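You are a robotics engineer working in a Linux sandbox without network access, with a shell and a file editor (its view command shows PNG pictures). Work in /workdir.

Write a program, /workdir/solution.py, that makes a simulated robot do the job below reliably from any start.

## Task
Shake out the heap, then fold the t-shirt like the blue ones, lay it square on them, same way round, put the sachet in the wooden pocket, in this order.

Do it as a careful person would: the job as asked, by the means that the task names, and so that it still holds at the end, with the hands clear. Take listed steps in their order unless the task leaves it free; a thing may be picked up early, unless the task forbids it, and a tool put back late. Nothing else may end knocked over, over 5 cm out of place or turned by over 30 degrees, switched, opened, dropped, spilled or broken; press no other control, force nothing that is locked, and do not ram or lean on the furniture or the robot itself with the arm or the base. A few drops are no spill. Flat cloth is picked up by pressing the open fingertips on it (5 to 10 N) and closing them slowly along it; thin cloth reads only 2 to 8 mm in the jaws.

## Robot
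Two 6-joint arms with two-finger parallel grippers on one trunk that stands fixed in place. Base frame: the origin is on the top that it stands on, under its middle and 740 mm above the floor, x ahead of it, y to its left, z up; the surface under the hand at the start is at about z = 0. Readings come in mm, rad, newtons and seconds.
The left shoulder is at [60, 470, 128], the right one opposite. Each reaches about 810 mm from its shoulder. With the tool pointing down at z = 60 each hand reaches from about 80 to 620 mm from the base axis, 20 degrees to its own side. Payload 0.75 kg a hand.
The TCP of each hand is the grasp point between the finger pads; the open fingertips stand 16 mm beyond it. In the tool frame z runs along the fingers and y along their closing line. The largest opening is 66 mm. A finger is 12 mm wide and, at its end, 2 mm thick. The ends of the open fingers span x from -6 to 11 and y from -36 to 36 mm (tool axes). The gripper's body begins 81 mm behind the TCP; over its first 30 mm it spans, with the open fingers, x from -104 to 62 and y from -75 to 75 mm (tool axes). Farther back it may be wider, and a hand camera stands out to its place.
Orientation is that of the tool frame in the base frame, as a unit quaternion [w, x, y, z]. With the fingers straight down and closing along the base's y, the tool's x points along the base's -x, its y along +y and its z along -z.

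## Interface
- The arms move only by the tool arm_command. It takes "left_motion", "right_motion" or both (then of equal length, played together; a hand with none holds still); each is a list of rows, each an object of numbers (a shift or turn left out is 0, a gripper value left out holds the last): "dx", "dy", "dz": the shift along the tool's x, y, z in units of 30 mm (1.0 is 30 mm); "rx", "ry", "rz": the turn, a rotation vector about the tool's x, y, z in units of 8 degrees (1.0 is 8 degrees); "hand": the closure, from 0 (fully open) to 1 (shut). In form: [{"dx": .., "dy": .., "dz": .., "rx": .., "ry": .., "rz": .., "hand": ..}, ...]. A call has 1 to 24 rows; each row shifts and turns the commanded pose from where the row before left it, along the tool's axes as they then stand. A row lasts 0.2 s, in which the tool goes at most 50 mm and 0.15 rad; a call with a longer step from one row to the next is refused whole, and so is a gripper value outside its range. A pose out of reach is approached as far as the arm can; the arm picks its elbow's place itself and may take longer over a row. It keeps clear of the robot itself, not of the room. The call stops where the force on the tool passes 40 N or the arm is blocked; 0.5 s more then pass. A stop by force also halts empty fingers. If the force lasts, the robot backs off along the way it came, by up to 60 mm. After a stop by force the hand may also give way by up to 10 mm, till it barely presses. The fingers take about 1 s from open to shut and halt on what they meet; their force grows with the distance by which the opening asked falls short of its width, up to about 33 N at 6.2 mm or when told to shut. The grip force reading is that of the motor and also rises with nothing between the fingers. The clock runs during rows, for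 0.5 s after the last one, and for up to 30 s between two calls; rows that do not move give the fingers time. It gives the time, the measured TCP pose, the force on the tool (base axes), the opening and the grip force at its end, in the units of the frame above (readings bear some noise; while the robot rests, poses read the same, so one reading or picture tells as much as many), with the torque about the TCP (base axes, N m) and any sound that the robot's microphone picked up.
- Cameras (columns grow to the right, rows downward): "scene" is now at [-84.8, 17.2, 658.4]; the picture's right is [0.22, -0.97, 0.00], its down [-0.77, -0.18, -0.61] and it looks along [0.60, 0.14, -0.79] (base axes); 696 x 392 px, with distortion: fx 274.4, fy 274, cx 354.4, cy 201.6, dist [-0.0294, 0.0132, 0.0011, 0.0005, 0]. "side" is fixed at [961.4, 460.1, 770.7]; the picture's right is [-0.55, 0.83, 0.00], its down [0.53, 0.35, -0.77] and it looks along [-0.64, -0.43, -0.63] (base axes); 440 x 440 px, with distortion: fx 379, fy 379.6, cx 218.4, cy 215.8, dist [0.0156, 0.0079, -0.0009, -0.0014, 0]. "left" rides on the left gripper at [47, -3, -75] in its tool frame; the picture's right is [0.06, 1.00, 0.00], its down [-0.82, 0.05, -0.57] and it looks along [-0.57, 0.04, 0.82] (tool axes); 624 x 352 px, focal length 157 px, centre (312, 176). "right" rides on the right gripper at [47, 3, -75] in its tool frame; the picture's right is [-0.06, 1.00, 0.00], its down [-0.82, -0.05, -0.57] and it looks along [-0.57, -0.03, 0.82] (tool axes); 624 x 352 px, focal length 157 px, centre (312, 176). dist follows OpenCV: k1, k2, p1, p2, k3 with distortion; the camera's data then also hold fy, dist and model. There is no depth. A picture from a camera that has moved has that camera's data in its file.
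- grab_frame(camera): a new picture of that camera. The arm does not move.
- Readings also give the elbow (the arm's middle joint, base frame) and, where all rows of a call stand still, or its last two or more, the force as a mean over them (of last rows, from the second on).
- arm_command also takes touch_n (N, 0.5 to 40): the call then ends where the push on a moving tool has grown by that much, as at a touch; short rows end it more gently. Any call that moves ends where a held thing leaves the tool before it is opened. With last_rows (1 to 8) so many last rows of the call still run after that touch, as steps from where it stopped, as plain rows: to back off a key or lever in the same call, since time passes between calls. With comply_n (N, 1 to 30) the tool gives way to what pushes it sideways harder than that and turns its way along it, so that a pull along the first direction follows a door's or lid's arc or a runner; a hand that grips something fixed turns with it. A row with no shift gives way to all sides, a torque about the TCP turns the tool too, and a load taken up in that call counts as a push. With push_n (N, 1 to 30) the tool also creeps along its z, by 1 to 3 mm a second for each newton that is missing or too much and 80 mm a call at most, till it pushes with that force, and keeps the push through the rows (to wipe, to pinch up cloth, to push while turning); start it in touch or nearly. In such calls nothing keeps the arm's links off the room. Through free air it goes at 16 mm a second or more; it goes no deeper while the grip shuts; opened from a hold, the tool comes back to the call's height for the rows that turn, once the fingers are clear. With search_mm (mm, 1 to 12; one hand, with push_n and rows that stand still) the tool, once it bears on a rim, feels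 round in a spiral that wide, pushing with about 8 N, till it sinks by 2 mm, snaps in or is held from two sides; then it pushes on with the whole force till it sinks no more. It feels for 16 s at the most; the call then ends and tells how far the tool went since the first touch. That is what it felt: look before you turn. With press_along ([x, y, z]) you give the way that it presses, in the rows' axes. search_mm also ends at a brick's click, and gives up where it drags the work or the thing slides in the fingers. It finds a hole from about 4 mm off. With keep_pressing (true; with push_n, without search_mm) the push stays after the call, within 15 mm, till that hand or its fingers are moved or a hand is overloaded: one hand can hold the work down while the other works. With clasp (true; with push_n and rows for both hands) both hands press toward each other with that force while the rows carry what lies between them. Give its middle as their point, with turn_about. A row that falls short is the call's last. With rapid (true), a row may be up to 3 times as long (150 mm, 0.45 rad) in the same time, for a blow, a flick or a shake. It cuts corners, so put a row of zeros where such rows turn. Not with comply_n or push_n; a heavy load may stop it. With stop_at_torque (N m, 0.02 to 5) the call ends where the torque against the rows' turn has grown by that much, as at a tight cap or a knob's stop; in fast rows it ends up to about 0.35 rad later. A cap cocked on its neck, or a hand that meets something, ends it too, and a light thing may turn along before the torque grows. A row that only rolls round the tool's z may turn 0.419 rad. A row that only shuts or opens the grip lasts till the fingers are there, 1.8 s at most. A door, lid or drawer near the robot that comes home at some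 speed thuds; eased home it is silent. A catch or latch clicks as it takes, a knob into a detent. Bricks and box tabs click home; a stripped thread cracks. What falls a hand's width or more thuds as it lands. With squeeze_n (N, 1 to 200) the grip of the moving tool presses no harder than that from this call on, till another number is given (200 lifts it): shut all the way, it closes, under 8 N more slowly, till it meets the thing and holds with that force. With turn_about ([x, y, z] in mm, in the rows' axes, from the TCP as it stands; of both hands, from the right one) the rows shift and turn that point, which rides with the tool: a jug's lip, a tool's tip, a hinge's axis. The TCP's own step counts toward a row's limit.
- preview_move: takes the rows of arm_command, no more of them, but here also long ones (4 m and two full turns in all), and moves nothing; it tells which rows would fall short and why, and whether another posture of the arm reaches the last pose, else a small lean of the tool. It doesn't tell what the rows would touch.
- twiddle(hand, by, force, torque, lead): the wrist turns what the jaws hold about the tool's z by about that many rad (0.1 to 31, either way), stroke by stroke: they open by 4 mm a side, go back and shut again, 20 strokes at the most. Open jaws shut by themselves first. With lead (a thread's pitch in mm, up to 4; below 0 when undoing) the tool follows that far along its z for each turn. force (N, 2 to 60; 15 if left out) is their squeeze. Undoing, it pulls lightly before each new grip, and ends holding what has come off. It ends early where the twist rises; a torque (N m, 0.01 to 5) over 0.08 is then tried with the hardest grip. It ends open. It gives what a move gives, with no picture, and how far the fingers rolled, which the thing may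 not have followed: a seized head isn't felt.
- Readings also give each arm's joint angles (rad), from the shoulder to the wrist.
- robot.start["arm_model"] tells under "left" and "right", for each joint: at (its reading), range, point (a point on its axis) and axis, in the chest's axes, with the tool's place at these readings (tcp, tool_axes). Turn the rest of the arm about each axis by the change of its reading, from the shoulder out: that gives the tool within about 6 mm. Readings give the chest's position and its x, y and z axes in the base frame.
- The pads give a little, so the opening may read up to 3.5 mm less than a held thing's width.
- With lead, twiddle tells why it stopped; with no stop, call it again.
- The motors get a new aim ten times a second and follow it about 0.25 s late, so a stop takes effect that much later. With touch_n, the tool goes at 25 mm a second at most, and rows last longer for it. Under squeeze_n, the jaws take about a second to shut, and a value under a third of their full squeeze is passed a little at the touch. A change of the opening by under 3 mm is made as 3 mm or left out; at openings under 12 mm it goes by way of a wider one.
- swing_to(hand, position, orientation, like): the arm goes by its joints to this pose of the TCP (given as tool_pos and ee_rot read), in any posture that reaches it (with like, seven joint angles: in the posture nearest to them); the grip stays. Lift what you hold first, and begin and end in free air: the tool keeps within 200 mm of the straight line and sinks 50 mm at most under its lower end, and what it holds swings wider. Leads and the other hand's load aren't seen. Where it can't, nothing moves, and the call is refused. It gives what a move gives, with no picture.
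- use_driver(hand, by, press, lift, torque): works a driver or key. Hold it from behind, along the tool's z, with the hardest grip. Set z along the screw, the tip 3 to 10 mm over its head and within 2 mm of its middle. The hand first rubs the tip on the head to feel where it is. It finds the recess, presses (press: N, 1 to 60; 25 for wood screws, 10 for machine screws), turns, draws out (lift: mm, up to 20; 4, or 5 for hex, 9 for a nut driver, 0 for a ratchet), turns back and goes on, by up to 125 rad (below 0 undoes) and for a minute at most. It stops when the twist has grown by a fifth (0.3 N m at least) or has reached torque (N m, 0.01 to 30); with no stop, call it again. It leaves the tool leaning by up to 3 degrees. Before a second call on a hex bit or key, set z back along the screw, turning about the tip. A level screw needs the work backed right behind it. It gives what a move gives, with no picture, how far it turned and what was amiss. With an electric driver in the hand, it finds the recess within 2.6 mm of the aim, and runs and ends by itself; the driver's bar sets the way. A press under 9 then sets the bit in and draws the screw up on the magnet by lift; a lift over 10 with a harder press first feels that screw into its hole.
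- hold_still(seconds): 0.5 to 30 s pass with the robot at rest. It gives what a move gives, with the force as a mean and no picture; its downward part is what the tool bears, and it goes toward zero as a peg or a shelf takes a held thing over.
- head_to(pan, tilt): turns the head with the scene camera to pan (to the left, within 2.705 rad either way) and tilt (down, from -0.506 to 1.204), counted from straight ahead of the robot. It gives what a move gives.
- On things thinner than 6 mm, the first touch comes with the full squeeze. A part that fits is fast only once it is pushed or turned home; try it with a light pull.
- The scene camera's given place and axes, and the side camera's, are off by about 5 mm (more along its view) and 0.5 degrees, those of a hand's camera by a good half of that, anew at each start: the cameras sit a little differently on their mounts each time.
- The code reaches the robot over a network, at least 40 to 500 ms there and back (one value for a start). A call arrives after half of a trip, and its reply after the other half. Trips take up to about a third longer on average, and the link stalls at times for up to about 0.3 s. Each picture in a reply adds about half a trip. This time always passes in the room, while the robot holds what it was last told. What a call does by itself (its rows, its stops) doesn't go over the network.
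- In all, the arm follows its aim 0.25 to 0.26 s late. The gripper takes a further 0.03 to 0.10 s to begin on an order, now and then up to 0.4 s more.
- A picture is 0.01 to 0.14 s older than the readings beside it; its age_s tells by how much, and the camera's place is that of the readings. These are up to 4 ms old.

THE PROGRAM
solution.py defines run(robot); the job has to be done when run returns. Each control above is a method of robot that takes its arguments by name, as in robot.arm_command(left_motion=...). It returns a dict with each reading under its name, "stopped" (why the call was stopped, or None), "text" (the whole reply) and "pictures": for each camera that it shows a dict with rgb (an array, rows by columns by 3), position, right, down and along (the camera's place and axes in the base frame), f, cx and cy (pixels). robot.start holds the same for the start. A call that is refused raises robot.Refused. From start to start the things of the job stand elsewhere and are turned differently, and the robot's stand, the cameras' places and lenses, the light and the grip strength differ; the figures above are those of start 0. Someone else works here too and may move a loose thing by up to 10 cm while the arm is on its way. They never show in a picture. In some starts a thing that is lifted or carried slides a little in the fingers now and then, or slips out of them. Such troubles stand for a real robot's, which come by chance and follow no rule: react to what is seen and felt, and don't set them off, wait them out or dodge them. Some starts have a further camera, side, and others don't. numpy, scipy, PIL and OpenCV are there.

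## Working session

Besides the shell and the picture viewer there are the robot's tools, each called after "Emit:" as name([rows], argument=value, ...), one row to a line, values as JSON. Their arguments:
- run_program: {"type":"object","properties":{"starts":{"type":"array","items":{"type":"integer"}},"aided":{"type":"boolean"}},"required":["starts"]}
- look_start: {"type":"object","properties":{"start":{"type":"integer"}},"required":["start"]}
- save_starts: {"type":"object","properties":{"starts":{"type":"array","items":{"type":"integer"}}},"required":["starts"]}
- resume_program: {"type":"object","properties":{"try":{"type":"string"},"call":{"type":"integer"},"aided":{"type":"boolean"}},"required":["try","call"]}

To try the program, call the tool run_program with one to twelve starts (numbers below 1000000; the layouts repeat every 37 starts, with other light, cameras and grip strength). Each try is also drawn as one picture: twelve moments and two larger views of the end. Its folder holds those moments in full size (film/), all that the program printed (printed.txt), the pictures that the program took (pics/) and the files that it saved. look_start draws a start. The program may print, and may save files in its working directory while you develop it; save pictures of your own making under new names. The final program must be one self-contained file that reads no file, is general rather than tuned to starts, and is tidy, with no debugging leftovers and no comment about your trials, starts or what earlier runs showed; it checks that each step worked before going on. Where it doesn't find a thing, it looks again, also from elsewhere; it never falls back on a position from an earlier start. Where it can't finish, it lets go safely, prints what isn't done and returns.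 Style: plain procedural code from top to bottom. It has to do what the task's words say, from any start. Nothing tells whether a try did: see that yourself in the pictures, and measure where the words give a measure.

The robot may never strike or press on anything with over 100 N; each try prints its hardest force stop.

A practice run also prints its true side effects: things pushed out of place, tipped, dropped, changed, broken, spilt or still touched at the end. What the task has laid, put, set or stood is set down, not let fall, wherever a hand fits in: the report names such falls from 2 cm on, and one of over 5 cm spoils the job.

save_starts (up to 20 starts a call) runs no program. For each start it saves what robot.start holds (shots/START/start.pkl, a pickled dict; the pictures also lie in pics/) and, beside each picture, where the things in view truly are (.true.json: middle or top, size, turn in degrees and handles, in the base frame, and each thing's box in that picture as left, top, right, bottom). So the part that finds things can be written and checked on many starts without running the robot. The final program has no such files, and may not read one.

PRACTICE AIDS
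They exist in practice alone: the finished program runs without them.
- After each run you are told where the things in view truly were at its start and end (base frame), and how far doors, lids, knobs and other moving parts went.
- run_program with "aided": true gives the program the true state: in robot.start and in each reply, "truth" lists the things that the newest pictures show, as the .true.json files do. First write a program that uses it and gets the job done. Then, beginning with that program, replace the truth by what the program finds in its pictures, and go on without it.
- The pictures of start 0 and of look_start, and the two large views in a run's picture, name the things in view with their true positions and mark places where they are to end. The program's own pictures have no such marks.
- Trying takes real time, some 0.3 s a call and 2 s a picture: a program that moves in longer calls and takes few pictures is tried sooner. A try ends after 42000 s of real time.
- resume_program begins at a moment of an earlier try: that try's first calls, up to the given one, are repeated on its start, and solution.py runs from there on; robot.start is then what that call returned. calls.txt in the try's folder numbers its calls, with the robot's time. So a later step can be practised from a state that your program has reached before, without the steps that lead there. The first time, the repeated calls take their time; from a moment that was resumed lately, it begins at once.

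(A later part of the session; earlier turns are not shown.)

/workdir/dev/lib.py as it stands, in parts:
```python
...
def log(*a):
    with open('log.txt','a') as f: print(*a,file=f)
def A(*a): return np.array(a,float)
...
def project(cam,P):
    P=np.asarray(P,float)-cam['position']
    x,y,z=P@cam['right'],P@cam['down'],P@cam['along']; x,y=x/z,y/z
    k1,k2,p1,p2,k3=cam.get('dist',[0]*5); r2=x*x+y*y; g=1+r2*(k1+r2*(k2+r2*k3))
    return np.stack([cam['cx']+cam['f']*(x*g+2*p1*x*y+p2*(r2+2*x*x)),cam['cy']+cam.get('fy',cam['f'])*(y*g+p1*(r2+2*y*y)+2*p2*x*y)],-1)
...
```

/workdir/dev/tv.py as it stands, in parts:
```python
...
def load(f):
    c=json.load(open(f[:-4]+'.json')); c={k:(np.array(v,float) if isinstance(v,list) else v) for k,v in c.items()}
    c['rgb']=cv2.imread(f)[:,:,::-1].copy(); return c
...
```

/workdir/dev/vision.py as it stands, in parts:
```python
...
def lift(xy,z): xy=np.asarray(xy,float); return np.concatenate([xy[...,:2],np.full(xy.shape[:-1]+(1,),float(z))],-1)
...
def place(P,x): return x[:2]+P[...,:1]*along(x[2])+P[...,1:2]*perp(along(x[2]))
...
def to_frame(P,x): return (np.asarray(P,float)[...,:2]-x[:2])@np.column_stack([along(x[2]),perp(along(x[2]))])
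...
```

View /workdir/view/m.png

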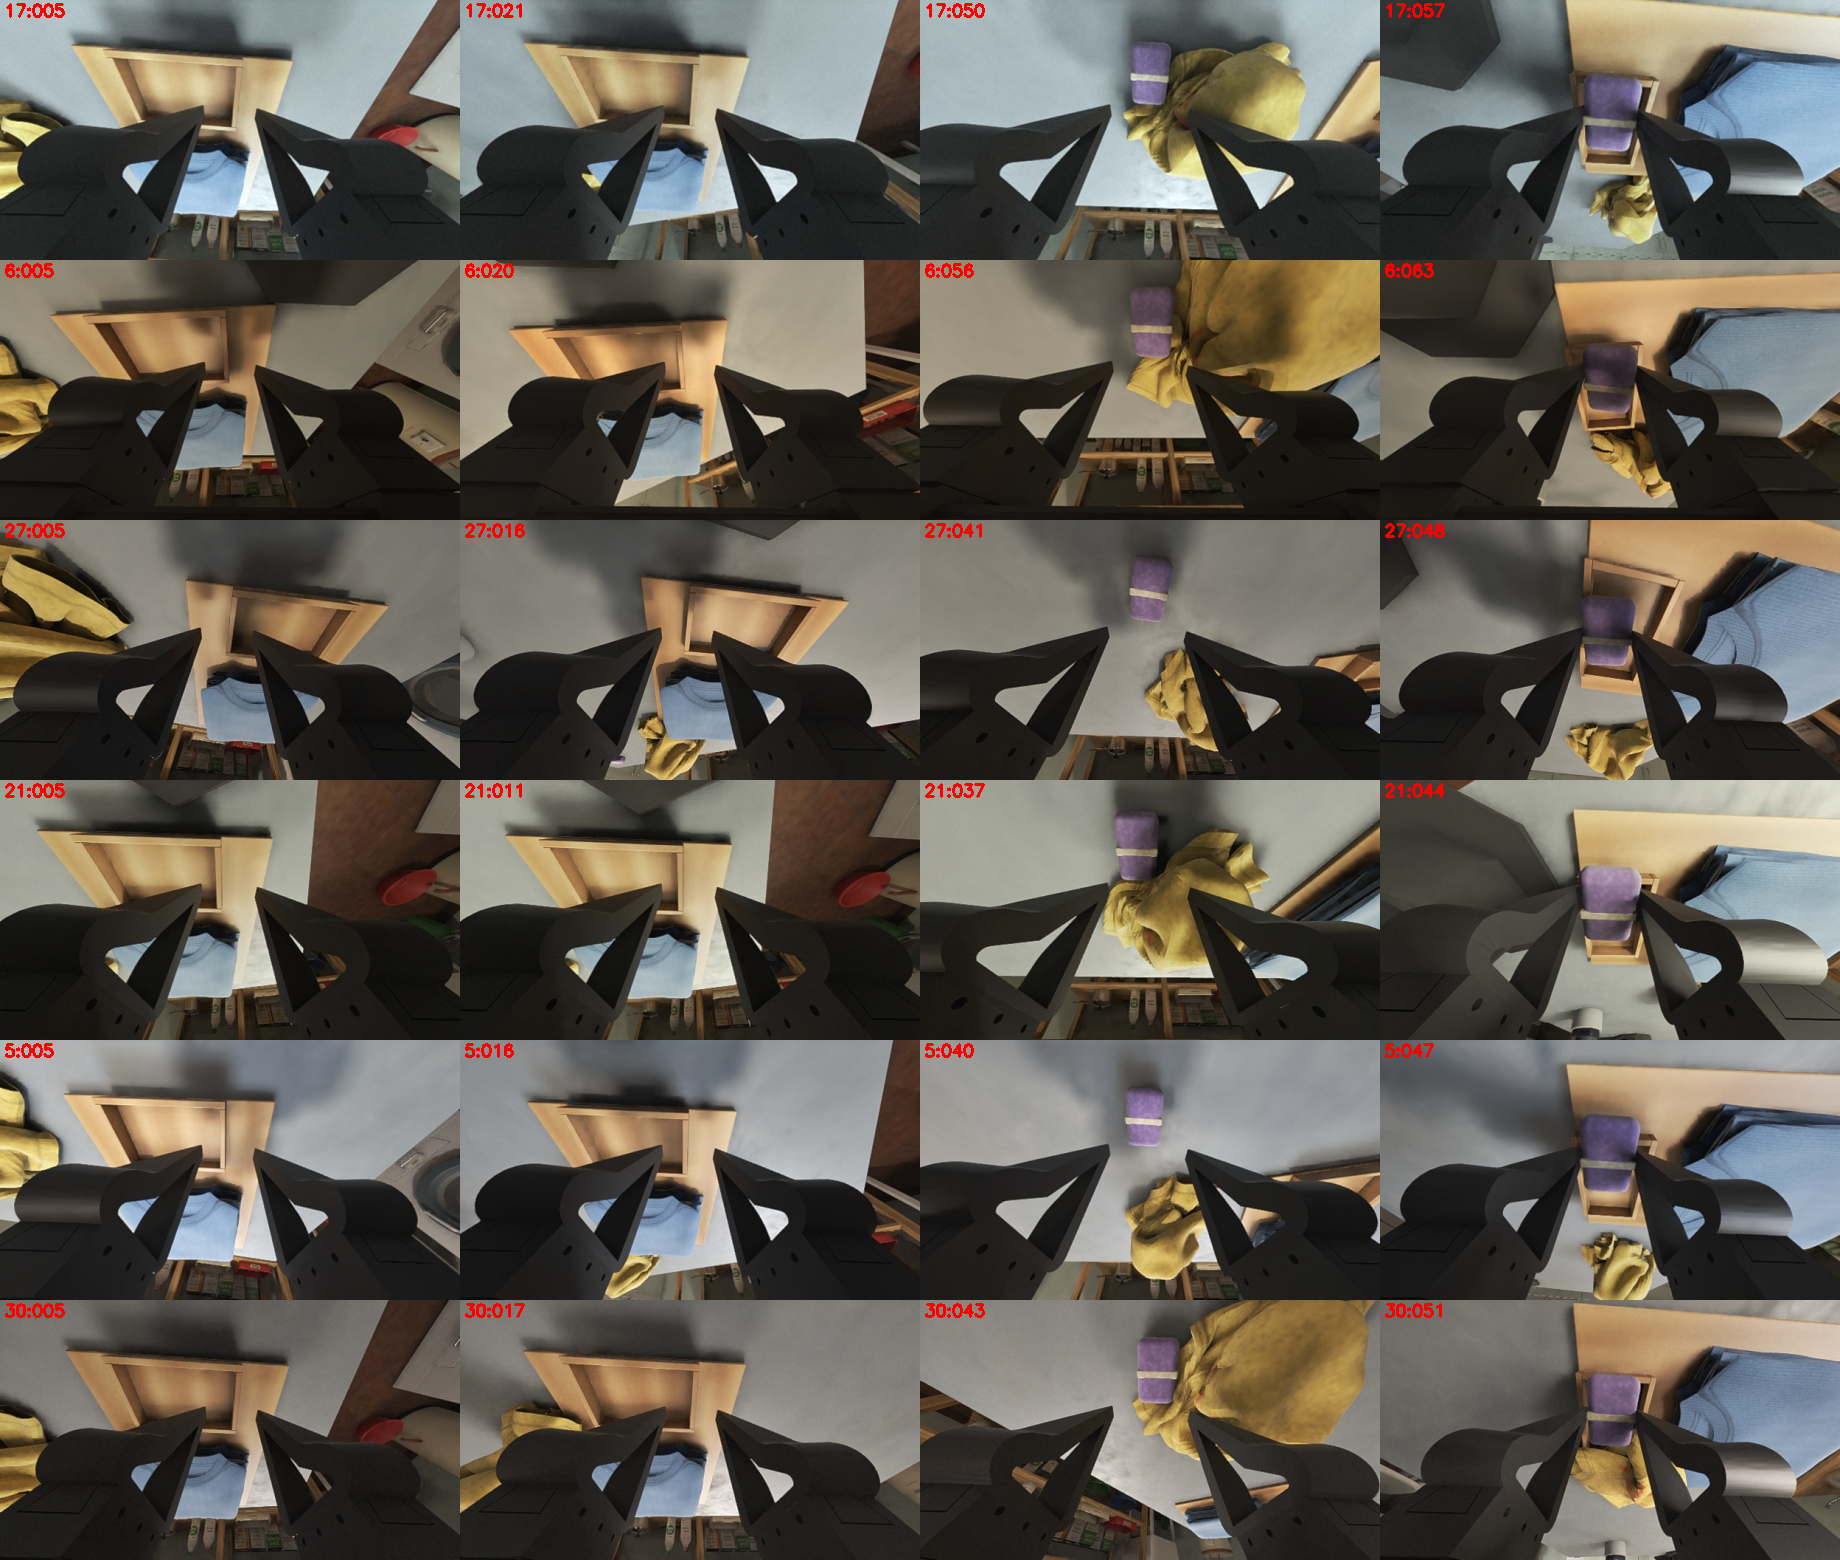

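```bash
cd /workdir && cat >> dev/vision.py <<'EOF'
def match_board(cam,near,span=30):
    """pose close to near at which the edges round the board's pocket end part wood from table most clearly"""
    rgb=cv2.GaussianBlur(cam['rgb'].astype(np.float32),(0,0),1.)
    warm=np.log((rgb[...,0]+6)/(rgb[...,2]+6)); seen=cv2.erode((cam['rgb'].max(-1)>0).astype(np.uint8),np.ones((7,7)))
    marks=np.array([(-41,s*v,-1,0) for s in(-1,1) for v in range(72,112,4)]+[(u,s*115,0,s) for s in(-1,1) for u in range(-34,110,8)],float)
    eye=to_frame(cam['position'],near); level=np.where(((eye-marks[:,:2])*marks[:,2:]).sum(1)>0,1.,6.)
    k=np.arange(-span,span+1,1.5); shifts=np.stack(np.meshgrid(k,k),-1).reshape(-1,2); best=None
    for turn in np.arange(-7.5,8,1.5):
        x=near+A(0,0,turn); step,both=0,1
        for depth in(-4.5,-1.5,1.5,4.5):
            P=shifts[:,None]+place(marks[:,:2]+depth*marks[:,2:],x)
            uv=project(cam,np.dstack([P,np.broadcast_to(level,P.shape[:2])])).astype(np.float32)
            step=step-np.sign(depth)*cv2.remap(warm,uv,None,cv2.INTER_LINEAR)/2; both=both*cv2.remap(seen,uv,None,cv2.INTER_NEAREST)
        gain=np.tanh(step/0.35)*both; score=gain.sum(1)-0.002*(shifts**2).sum(1)-0.02*turn**2; i=score.argmax()
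        if best is None or score[i]>best[0]: best=(score[i],x+A(*shifts[i],0),gain[i,:20].sum(),gain[i,20:].sum())
    return best[1] if min(best[2:])>3.5 else None
EOF
cat > dev/t7.py <<'EOF'
import sys,glob,re; sys.path.insert(0,'/workdir/dev')
from tv import *
for f in ('vision',): exec(open(f'/workdir/dev/{f}.py').read())
ims=[]
for r in sorted(glob.glob('runs/012*')):
    L=open(r+'/log.txt').read().splitlines(); fs=sorted(glob.glob(r+'/pics/*_left.png'))[1:]
    items=[]; tr=None
    for i,l in enumerate(L):
        m=re.match(r'\s+true board \[([\d.-]+), ([\d.-]+), [\d.]+\] ([\d.-]+)',l)
        if m: tr=A(*map(float,m.groups()))
        m=re.match(r'\s+(board|pocket) \[([^\]]*)\] by hand',l)
        if m:
            if m[1]=='pocket': tr=A(*map(float,re.match(r'\s+true board \[([\d.-]+), ([\d.-]+), [\d.]+\] ([\d.-]+)',L[i+1]).groups()))
            items.append((m[1],A(*map(float,m[2].split())),tr))
    for (kind,near,tr),f in zip(items,[fs[0],fs[1],fs[3]]):
        cam=load(f); raw=cam['rgb'].copy(); v,u=np.indices(cam['rgb'].shape[:2]); gap=0.77*(44 if kind=='board' else 42)-9+0.25*(v-143)
        cam['rgb']=np.maximum(cam['rgb'],1)*((v<134)|((np.abs(u-cam['cx'])<gap)&(v<260)))[...,None]
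        t0=time.time(); x=match_board(cam,near); print(f[5:],kind,'scene err',np.round(to_frame(near,tr)),'hand err',None if x is None else (np.round(to_frame(x,tr)),round(x[2]-tr[2],1)),round(time.time()-t0,2))
        im=raw[:,:,::-1].copy()
        if x is not None:
            for P,z in((A([299,115],[-41,115],[-41,-115],[299,-115]),6),(A([34,58],[-34,58],[-34,-58],[34,-58],[34,58]),26)):
                cv2.polylines(im,[(project(cam,lift(place(P,x),z))*8).astype(np.int32)],False,(0,255,0),1,cv2.LINE_AA,3)
        ims.append(im[:280,80:544])
cv2.imwrite('view/m.png',np.vstack([np.hstack(ims[i:i+4]) for i in range(0,24,4)]))
EOF
python3 dev/t7.py
```

```text
012_start17/pics/005_left.png board scene err [ 2. -0.] hand err (array([-1., 10.]), np.float64(0.3)) 0.3
012_start17/pics/021_left.png board scene err [1. 1.] hand err (array([-3.,  9.]), np.float64(0.0)) 0.31
012_start17/pics/057_left.png pocket scene err [ 2. -1.] hand err (array([1., 3.]), np.float64(-0.2)) 0.31
012_start20/pics/005_left.png board scene err [-2.  6.] hand err (array([ -3., -13.]), np.float64(1.2)) 0.3
012_start20/pics/021_left.png board scene err [-8.  2.] hand err (array([  2., -19.]), np.float64(1.3)) 0.43
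012_start20/pics/053_left.png pocket scene err [-2.  7.] hand err (array([-5., -2.]), np.float64(-0.1)) 0.41
012_start21/pics/005_left.png board scene err [-3. 11.] hand err (array([ -1., -13.]), np.float64(2.3)) 0.41
012_start21/pics/011_left.png board scene err [-3. 10.] hand err (array([ -0., -11.]), np.float64(2.5)) 0.43
012_start21/pics/044_left.png pocket scene err [-2. 11.] hand err (array([-5.,  4.]), np.float64(0.8)) 0.43
012_start27/pics/005_left.png board scene err [-3. -2.] hand err (array([ 4., -2.]), np.float64(-1.9)) 0.42
012_start27/pics/016_left.png board scene err [-2. -3.] hand err (array([ 4., -0.]), np.float64(-3.0)) 0.4
012_start27/pics/048_left.png pocket scene err [ -4. -30.] hand err (array([-1., -6.]), np.float64(0.2)) 0.42
012_start30/pics/005_left.png board scene err [ 1. -7.] hand err (array([2., 1.]), np.float64(0.5)) 0.43
012_start30/pics/017_left.png board scene err [ 1. -4.] hand err (array([0., 3.]), np.float64(1.2)) 0.5
012_start30/pics/051_left.png pocket scene err [ 1. -6.] hand err (array([ 6., -2.]), np.float64(3.4)) 0.3
012_start4/pics/005_left.png board scene err [-8. -1.] hand err (array([ 4., -0.]), np.float64(1.0)) 0.3
012_start4/pics/020_left.png board scene err [-10.  -5.] hand err (array([3., 2.]), np.float64(1.6)) 0.31
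012_start4/pics/051_left.png pocket scene err [-8. -2.] hand err (array([ 3., -1.]), np.float64(3.2)) 0.35
012_start5/pics/005_left.png board scene err [ 2. 11.] hand err (array([2., 4.]), np.float64(0.7)) 0.29
012_start5/pics/016_left.png board scene err [-12.   8.] hand err (array([-1.,  8.]), np.float64(1.1)) 0.31
012_start5/pics/047_left.png pocket scene err [ 2. 10.] hand err (array([1., 3.]), np.float64(1.3)) 0.29
012_start6/pics/005_left.png board scene err [3. 4.] hand err (array([-3., -7.]), np.float64(6.2)) 0.25
012_start6/pics/020_left.png board scene err [-5.  5.] hand err (array([  6., -11.]), np.float64(5.5)) 0.26
012_start6/pics/063_left.png pocket scene err [3. 5.] hand err (array([-3., -1.]), np.float64(4.5)) 0.29
```

View /workdir/view/m.png

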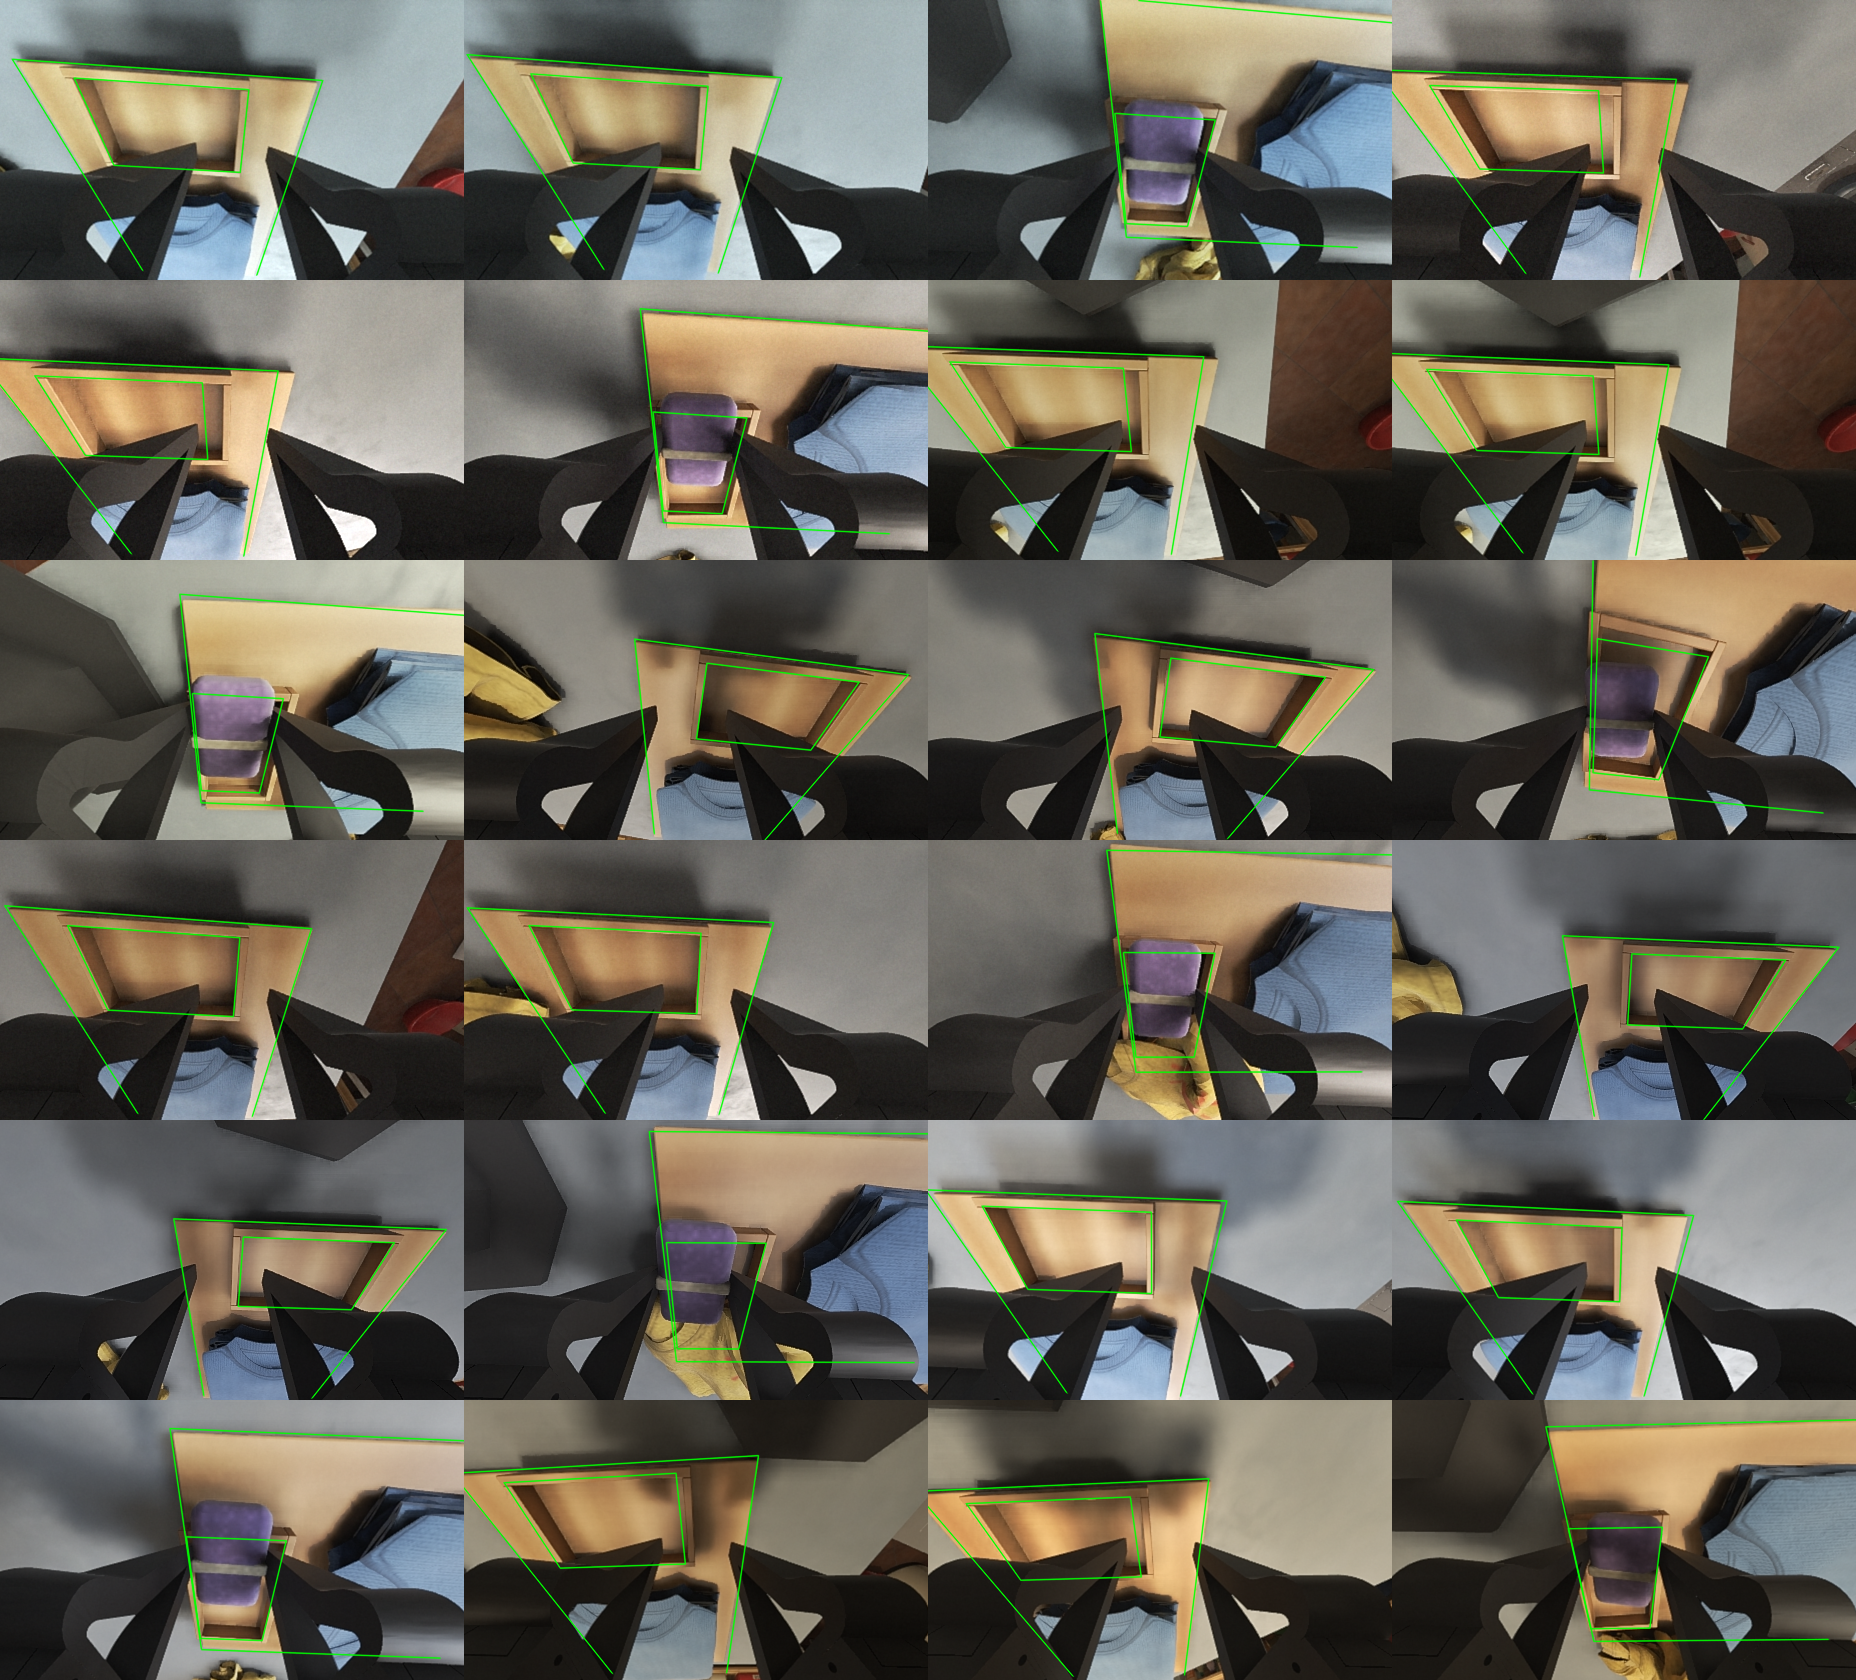

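```bash
cd /workdir && ls -l --time-style=full-iso runs/012_start*/log.txt | cut -c24-; grep -l "left the tool" runs/*/log.txt runs/*/printed.txt; grep -h "STOPPED" runs/010*/log.txt | cut -c1-160; sed -n '/^VAR/,/^def/p' dev/task2.py | head -20
```

```text
t 3900 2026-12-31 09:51:31.347974571 +0000 runs/012_start17/log.txt
t 3631 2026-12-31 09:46:18.247542764 +0000 runs/012_start20/log.txt
t 2644 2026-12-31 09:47:22.148043401 +0000 runs/012_start21/log.txt
t 3562 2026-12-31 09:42:37.179627600 +0000 runs/012_start27/log.txt
t 7096 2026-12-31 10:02:08.596210401 +0000 runs/012_start30/log.txt
t 3349 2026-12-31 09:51:57.715710043 +0000 runs/012_start4/log.txt
t 2832 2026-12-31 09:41:25.132521748 +0000 runs/012_start5/log.txt
t 6773 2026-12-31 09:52:51.939599991 +0000 runs/012_start6/log.txt
runs/012_start6/log.txt
runs/006_start32/printed.txt
   STOPPED stopped in row 4 (left hand): the force on the tool passed its limit at 43 N (the readings are from after the stop) (hand on the other arm); the comm
   STOPPED None ['left hand out of reach, approached as far as the arm can: row 2 (row 2: joint 6 at its end (1 is at the shoulder); short by 9.0 mm and 0.0 rad
   STOPPED None ["left hand out of reach, approached as far as the arm can: row 3 (row 3: the arm can't take that pose from this posture; short by 13.0 mm and 0
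   STOPPED stopped in row 4 (left hand): the force on the tool passed its limit at 48 N (the readings are from after the stop) (hand on the other arm); the comm
   STOPPED stopped in row 4 (left hand): the force on the tool passed its limit at 48 N (the readings are from after the stop) (hand on the other arm); the comm
VAR={17:dict(pics=1),4:dict(un='B',sw6=25,b6=22),32:dict(un='C',uend=95,s2='hem',b6=40),15:dict(un='-',cu=45,sw3=0,sw2=0,sw5=0,pics=1),
     6:dict(uz=90,cu=45,b6=22,drag=45),26:dict(un='B',uz=55,s2='hem',b2=15,sw6=25,p6=22,p7=18),27:dict(b2=15,b3=15,b4=14,b5=18,drag=0,n2=0),9:dict(un='B',uend=80,k=1.05,pics=1,sw6=35,b6=36),
     20:dict(un='-',s2='hem',in5=32,b5=30,up=150),21:dict(un='C',uz=90,uend=85,tense=3,flat=0.2,p7=45,p6=45),5:dict(uz=50,b2=26,n2=2,b3=26,k=0.88,z6=20),30:dict(un='B')}
def job(robot):
```

```bash
cd /workdir && cut -c1-260 runs/010_start17/log.txt | head -120
```

```text
layout 17 {'pics': 1}
place [125. -30.] clear 28
pile [421.71725353 336.63867787  -7.9673063 ] {'name': 'folded blue t-shirt', 'centre': [433.0, 337.0, 39.0], 'size': [189.0, 229.0, 21.0], 'yaw': 81.0, 'tilt': 0, 'foot_top_z': [29.0, 50.0]}
state {'frame': [364.68, 59.35, -164.78], 'width': 98.53, 'length': 119.36, 'cover': 0.18, 'area': 29580.0, 'hem': 13.12, 'span': [-117.27, 118.9]}
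   truth top 111.0 own [[402.0, 19.0, 1.0], [332.0, 39.0, 1.0], [318.0, 155.0, 1.0], [348.0, -47.0, 1.0]] neck [258.0, 97.0, 5.0] open 0.21 corners [[252.0, 123.0, 2.0], [355.0, -74.0, 3.0], [401.0, -41.0, 4.0], [327.0, 172.0, 8.0]]
[down] t=10.8 stop=None
    l p=[316.7 160.9  21.4] err=[ 1.7 -4.7  9.2] ang=[-0.6 -0.5  0.2] F=[1.5, -1.3, 2.4] w=36.0 g=0.2
    r p=[346.1 -62.2  21.1] err=[ 3.4  1.4 10.2] ang=[ 0.4 -0.3 -0.4] F=[-3.0, -2.8, 13.5] w=36.0 g=0.0
[pinch] t=13.6 stop=None
    l p=[317.8 159.5  19.5] err=[ 2.8 -6.1 12.4] ang=[-1.3 -1.1  0.2] F=[-0.1, -1.3, 11.1] w=3.2 g=23.8
    r p=[344.7 -62.3  21. ] err=[2.  1.3 4.1] ang=[ 0.5 -0.3 -0.1] F=[2.6, 2.0, 3.6] w=2.0 g=24.0
   half 185 pull -0.5
   half 203 pull 5.6
state {'frame': [220.29, -14.34, -3.21], 'width': 318.43, 'length': 291.99, 'cover': 0.74, 'area': 103132.0, 'hem': 2.77, 'span': [-220.04, 230.42]}
   truth top 34.0 own [[206.0, -171.0, 8.0], [223.0, 141.0, 9.0], [509.0, 188.0, 16.0], [500.0, -236.0, 16.0]] neck [394.0, -21.0, 6.0] open 0.67 corners [[223.0, 141.0, 9.0], [206.0, -171.0, 8.0], [520.0, -247.0, 7.0], [511.0, 195.0, 19.0]]
   match left [4. 0.] miss 23 of 2092
   side, edge [np.float64(5.0), np.float64(3.0)]
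   match right [-6.  8.] miss 62 of 2059
   side, edge [np.float64(4.0), np.float64(6.0)]
[down] t=36.3 stop=None
    l p=[239.9 138.   21.8] err=[ 3.7 -2.2  7.9] ang=[-0.6 -0.7 -0. ] F=[0.8, -0.7, 2.2] w=28.1 g=0.0
    r p=[ 216.8 -159.8   20.4] err=[3.  2.3 6. ] ang=[ 0.8 -0.6 -0.3] F=[0.7, 0.7, 1.4] w=27.9 g=0.1
[pinch] t=39.0 stop=None
    l p=[238.3 128.3  16.9] err=[2.7 0.7 7.8] ang=[-0.5 -0.6  0.1] F=[-1.5, 6.9, 6.0] w=1.6 g=23.7
    r p=[ 217.5 -148.3   17.9] err=[3.1 1.3 8.7] ang=[ 0.9 -0.6 -0.3] F=[-1.1, -7.0, 10.6] w=2.2 g=23.9
   half 138.97506234829382
[shaken] t=46.1 stop=None
    l p=[438.6 122.7 543.4] err=[-4.2  3.4  3.5] ang=[-0. -0.  0.] F=[-5.0, 3.1, -9.0] w=1.3 g=23.9
    r p=[ 430.8 -182.3  541.7] err=[-1.2 -3.9  1.8] ang=[ 0.1  0.1 -0. ] F=[-3.5, -3.1, -6.9] w=2.0 g=24.0
[laid] t=51.9 stop=None
    l p=[147.1 108.2  28.9] err=[ 4.1 -0.8  7.9] ang=[-0.6 -0.6  0. ] F=[-0.2, -1.6, 2.9] w=1.3 g=23.9
    r p=[ 135.4 -167.2   27.5] err=[2.4 1.8 6.5] ang=[ 0.6 -0.7 -0.2] F=[0.0, 1.0, 0.9] w=2.0 g=24.2
state {'frame': [133.82, -32.59, 0.27], 'width': 316.78, 'length': 430.17, 'cover': 1.0, 'area': 139872.0, 'hem': 1.39, 'span': [-208.32, 197.08]}
   truth top 32.0 own [[127.0, -192.0, 11.0], [129.0, 121.0, 9.0], [447.0, 136.0, 8.0], [436.0, -184.0, 7.0]] neck [556.0, -30.0, 2.0] open 0.93 corners [[129.0, 121.0, 9.0], [127.0, -192.0, 11.0], [505.0, -188.0, 9.0], [495.0, 160.0, 9.0]]
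== free_sleeves 55.3
   match left [4. 4.] miss 10 of 2015
   side, edge [None, None]
   match right [-2. -4.] miss 8 of 2004
   side, edge [None, None]
[down] t=62.3 stop=None
    l p=[472.7 119.8  19.9] err=[ 2.5 -3.9  8.1] ang=[-0.5 -0.6 -0. ] F=[1.9, -1.9, 2.2] w=26.3 g=0.0
    r p=[ 466.8 -181.3   20.9] err=[-0.2  3.4  8.6] ang=[ 0.7 -0.5  0.1] F=[0.5, 1.5, 3.9] w=25.9 g=0.0
[pinch] t=70.4 stop=None
    l p=[475.4 123.   17.2] err=[ 5.2 -0.7 12.4] ang=[-0.8 -0.8  0.2] F=[3.9, -1.2, 12.0] w=0.0 g=18.1
    r p=[ 467.9 -182.2   19.1] err=[ 0.9  2.5 10.9] ang=[ 0.8 -0.6 -0.2] F=[-3.4, -1.6, 10.4] w=7.6 g=3.4
   MISSED
[failed] t=70.4 stop=None
    l p=[475.4 123.   17.2] err=[ 5.2 -0.7 12.4] ang=[-0.8 -0.8  0.2] F=[3.9, -1.2, 12.0] w=0.0 g=18.1
    r p=[ 467.9 -182.2   19.1] err=[ 0.9  2.5 10.9] ang=[ 0.8 -0.6 -0.2] F=[-3.4, -1.6, 10.4] w=7.6 g=3.4
   truth top 27.0 own [[127.0, -194.0, 10.0], [132.0, 122.0, 10.0], [441.0, 140.0, 4.0], [434.0, -188.0, 4.0]] neck [552.0, -30.0, 2.0] open 0.94 corners [[132.0, 122.0, 10.0], [127.0, -194.0, 10.0], [507.0, -191.0, 8.0], [491.0, 161.0, 7.0]]
== fold_sleeves 74.8
sleeve left tip 311 199 edge 198
sleeve right tip 275 211 edge 208
   match left [2. 0.] miss 56 of 2004
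   side, edge [None, np.float64(0.0)]
   match right [-4. -2.] miss 42 of 2004
   side, edge [None, np.float64(-3.0)]
[down] t=81.5 stop=None
    l p=[432.6 162.   21. ] err=[ 3.2 -0.1  8.5] ang=[-0.5 -0.5 -0.2] F=[1.1, -0.7, 2.3] w=28.1 g=0.0
    r p=[ 419.7 -231.9   19.5] err=[0.7 0.3 6.3] ang=[ 0.6 -0.3  0.2] F=[0.9, 1.0, 1.5] w=27.5 g=0.0
[pinch] t=84.6 stop=None
    l p=[433.7 154.3  18.5] err=[ 4.3  2.  12. ] ang=[-0.7 -0.9  0.1] F=[-5.0, 7.3, 8.9] w=2.3 g=24.0
    r p=[ 420.5 -223.    17.3] err=[ 1.5 -0.6 10.4] ang=[ 0.9 -0.9 -0.3] F=[-3.3, -5.6, 10.1] w=2.9 g=18.1
   fold left L 103 beyond the line [np.float64(-18.0)] move -10.0
[over] t=92.5 stop=None
    l p=[431.9 -11.5  34.8] err=[-0.7 -4.5  9. ] ang=[-0.7 -0.7  0.1] F=[0.6, -0.7, 1.3] w=2.3 g=24.2
   fold right L 103 beyond the line [np.float64(6.0), np.float64(9.0)] move 15.0
[over] t=101.5 stop=None
    r p=[419.5 -31.2  34.1] err=[-0.3 -1.   3.1] ang=[ 0.1  0.1 -0. ] F=[-5.9, -7.0, -0.6] w=2.9 g=17.8
   truth top 43.0 own [[124.0, -112.0, 8.0], [151.0, 106.0, 14.0], [447.0, -17.0, 15.0], [426.0, -89.0, 16.0]] neck [542.0, -32.0, 2.0] open 0.57 corners [[131.0, -148.0, 11.0], [524.0, -141.0, 9.0], [560.0, 20.0, 2.0], [157.0, 114.0, 10.0]]
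== fold_corners 105.6
corner left [ 26. 143. 144.  83.] slope -0.37
corner right [  2. 108. 112. 101.] slope 0.0
   match left [ 4. -4.] miss 42 of 1999
   side, edge [None, None]
   match right [-8. 10.] miss 43 of 2031
   side, edge [None, np.float64(1.0)]
[down] t=112.5 stop=None
    l p=[184.4 102.7  20.1] err=[ 3.6 -1.7  6.3] ang=[-0.4 -0.9 -0.4] F=[0.8, -1.3, 2.5] w=26.3 g=0.2
    r p=[ 150.6 -128.2   20.7] err=[ 1.7 -1.6  6.4] ang=[ 0.5 -0.3 -0.3] F=[0.1, -3.0, 4.4] w=25.7 g=0.0
[pinch] t=115.1 stop=None
    l p=[181.7  96.7  16.1] err=[4.  0.8 6.9] ang=[-0.9 -0.9  0.2] F=[-0.6, 6.3, 8.2] w=2.9 g=24.2
    r p=[ 150.4 -117.1   20.5] err=[1.5 0.4 8.6] ang=[ 1.  -0.8 -0.3] F=[-0.7, -6.7, 9.3] w=3.4 g=24.4
   fold left L 46 beyond the line [np.float64(6.0), np.float64(8.0)] move 14.0
[over] t=121.5 stop=None
    l p=[190.1  19.4  29.9] err=[5.  6.7 4.9] ang=[ 0.6 -0.5 -0.3] F=[-2.4, 22.7, 4.8] w=2.9 g=23.8
   STOPPED stopped in row 4 (left hand): the force on the tool passed its limit at 43 N (the readings are from after the stop) (hand on the other arm); the commanded pose is now the measured one []
[failed] t=123.8 stop=stopped in row 4 (left hand): the force on the tool passed its limit at 43 N (the readings are from after the stop) (hand on the other arm); the commanded pose is now the measured one
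    l p=[196.9  18.   26.1] err=[0. 0. 0.] ang=[0. 0. 0.] F=[2.5, -6.2, -0.9] w=21.8 g=0.1
    r p=[ 153.2 -122.2   20.8] err=[ 4.3 -4.7  8.9] ang=[-0.1 -0.7 -3.4] F=[0.5, -3.4, 3.4] w=3.2 g=24.0
   truth top 42.0 own [[126.0, -113.0, 10.0], [159.0, 0.0, 16.0], [445.0, -16.0, 16.0], [426.0, -89.0, 16.0]] neck [542.0, -32.0, 2.0] open 0.54 corners [[144.0, 56.0, 9.0], [136.0, -141.0, 13.0], [524.0, -141.0, 9.0], [545.0, 36.0, 6.0]]
== hem 127.4
strip [(20, 95, 101), (80, 102, 102), (140, 105, 101), (200, 97, 96), (260, 90, 87), (320, 92, 93), (380, 92, 95)] ext [   0. -102.] [415. 105.]
   match left [-4.  0.] miss 21 of 2371
   side, edge [None, np.float64(0.0)]
   match right [-8.  6.] miss 34 of 2456
   side, edge [None, np.float64(0.0)]
[down] t=134.8 stop=None
    l p=[146.9  48.7  26.4] err=[ 0.9 -3.7 13.1] ang=[-1.8 -0.2  0.1] F=[0.4, -0.7, 2.1] w=31.9 g=0.0
    r p=[ 135.9 -117.5   28.9] err=[ 5.5  1.1 14.7] ang=[ 0.9 -0.6 -3.3] F=[1.4, 0.7, 3.0] w=32.2 g=0.3
[pinch] t=137.5 stop=None
    l p=[153.5  49.9  19.2] err=[-3.7 -2.3 11.7] ang=[-1.6 -0.1  0. ] F=[-2.1, 4.1, 4.3] w=1.6 g=24.1
    r p=[ 143.6 -118.7   25. ] err=[ 2.   0.  14.7] ang=[ 1.4 -0.6 -3. ] F=[-2.5, -2.7, 5.7] w=2.9 g=23.9
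   hem fold at 180 line 189 move 19
[over] t=144.0 stop=None
    l p=[480.4  41.7  46.2] err=[-5.2 -0.7  8.1] ang=[-0.8  0.5  0.3] F=[-6.9, 4.5, 1.3] w=1.6 g=24.3
    r p=[ 483.  -143.8   49.1] err=[ -3.2 -20.9  11. ] ang=[ 0.5  0.5 -3. ] F=[-4.1, -2.5, 1.3] w=2.9 g=24.1
   truth top 54.0 own [[496.0, -131.0, 23.0], [495.0, 29.0, 14.0], [447.0, -16.0, 17.0], [427.0, -90.0, 12.0]] neck [542.0, -31.0, 2.0] open 0.3 corners [[338.0, -142.0, 8.0], [528.0, -138.0, 10.0], [545.0, 37.0, 6.0], [326.0, 55.0, 17.0]]
== carry 148.7 [421.98747981 336.52489135  -8.10731133]
packet length 223 width 196 mid 3 slopes -0.125 -0.003
   match left [8. 4.] miss 35 of 2484
   side, edge [None, np.float64(0.0)]
[down] t=156.1 stop=None
    l p=[334.9 -31.1  23.4] err=[-3.2 -0.3 10. ] ang=[-0.8  0.2  0.1] F=[-2.7, 4.4, 1.5] w=39.8 g=0.0
[pinch] t=158.9 stop=None
    l p=[345.7 -34.7  18.4] err=[-6.4 -3.6 13.4] ang=[-1.5  0.   0. ] F=[-7.1, 10.4, 2.5] w=3.2 g=23.7
[hang] t=164.5 stop=None
    l p=[297.5 361.3 301. ] err=[ 0.5  2.1 -3.2] ang=[-1.7  0.8  0.4] F=[4.4, -1.9, 2.6] w=3.2 g=24.7
   truth top 298.0 own [[267.0, 361.0, 84.0], [346.0, 396.0, 91.0], [313.0, 397.0, 38.0], [220.0, 347.0, 39.0]] neck [354.0, 362.0, 64.0] open 0.13 corners [[237.0, 426.0, 51.0], [223.0, 303.0, 112.0], [362.0, 326.0, 143.0], [331.0, 446.0, 161.0]]
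[set] t=169.7 stop=None
```

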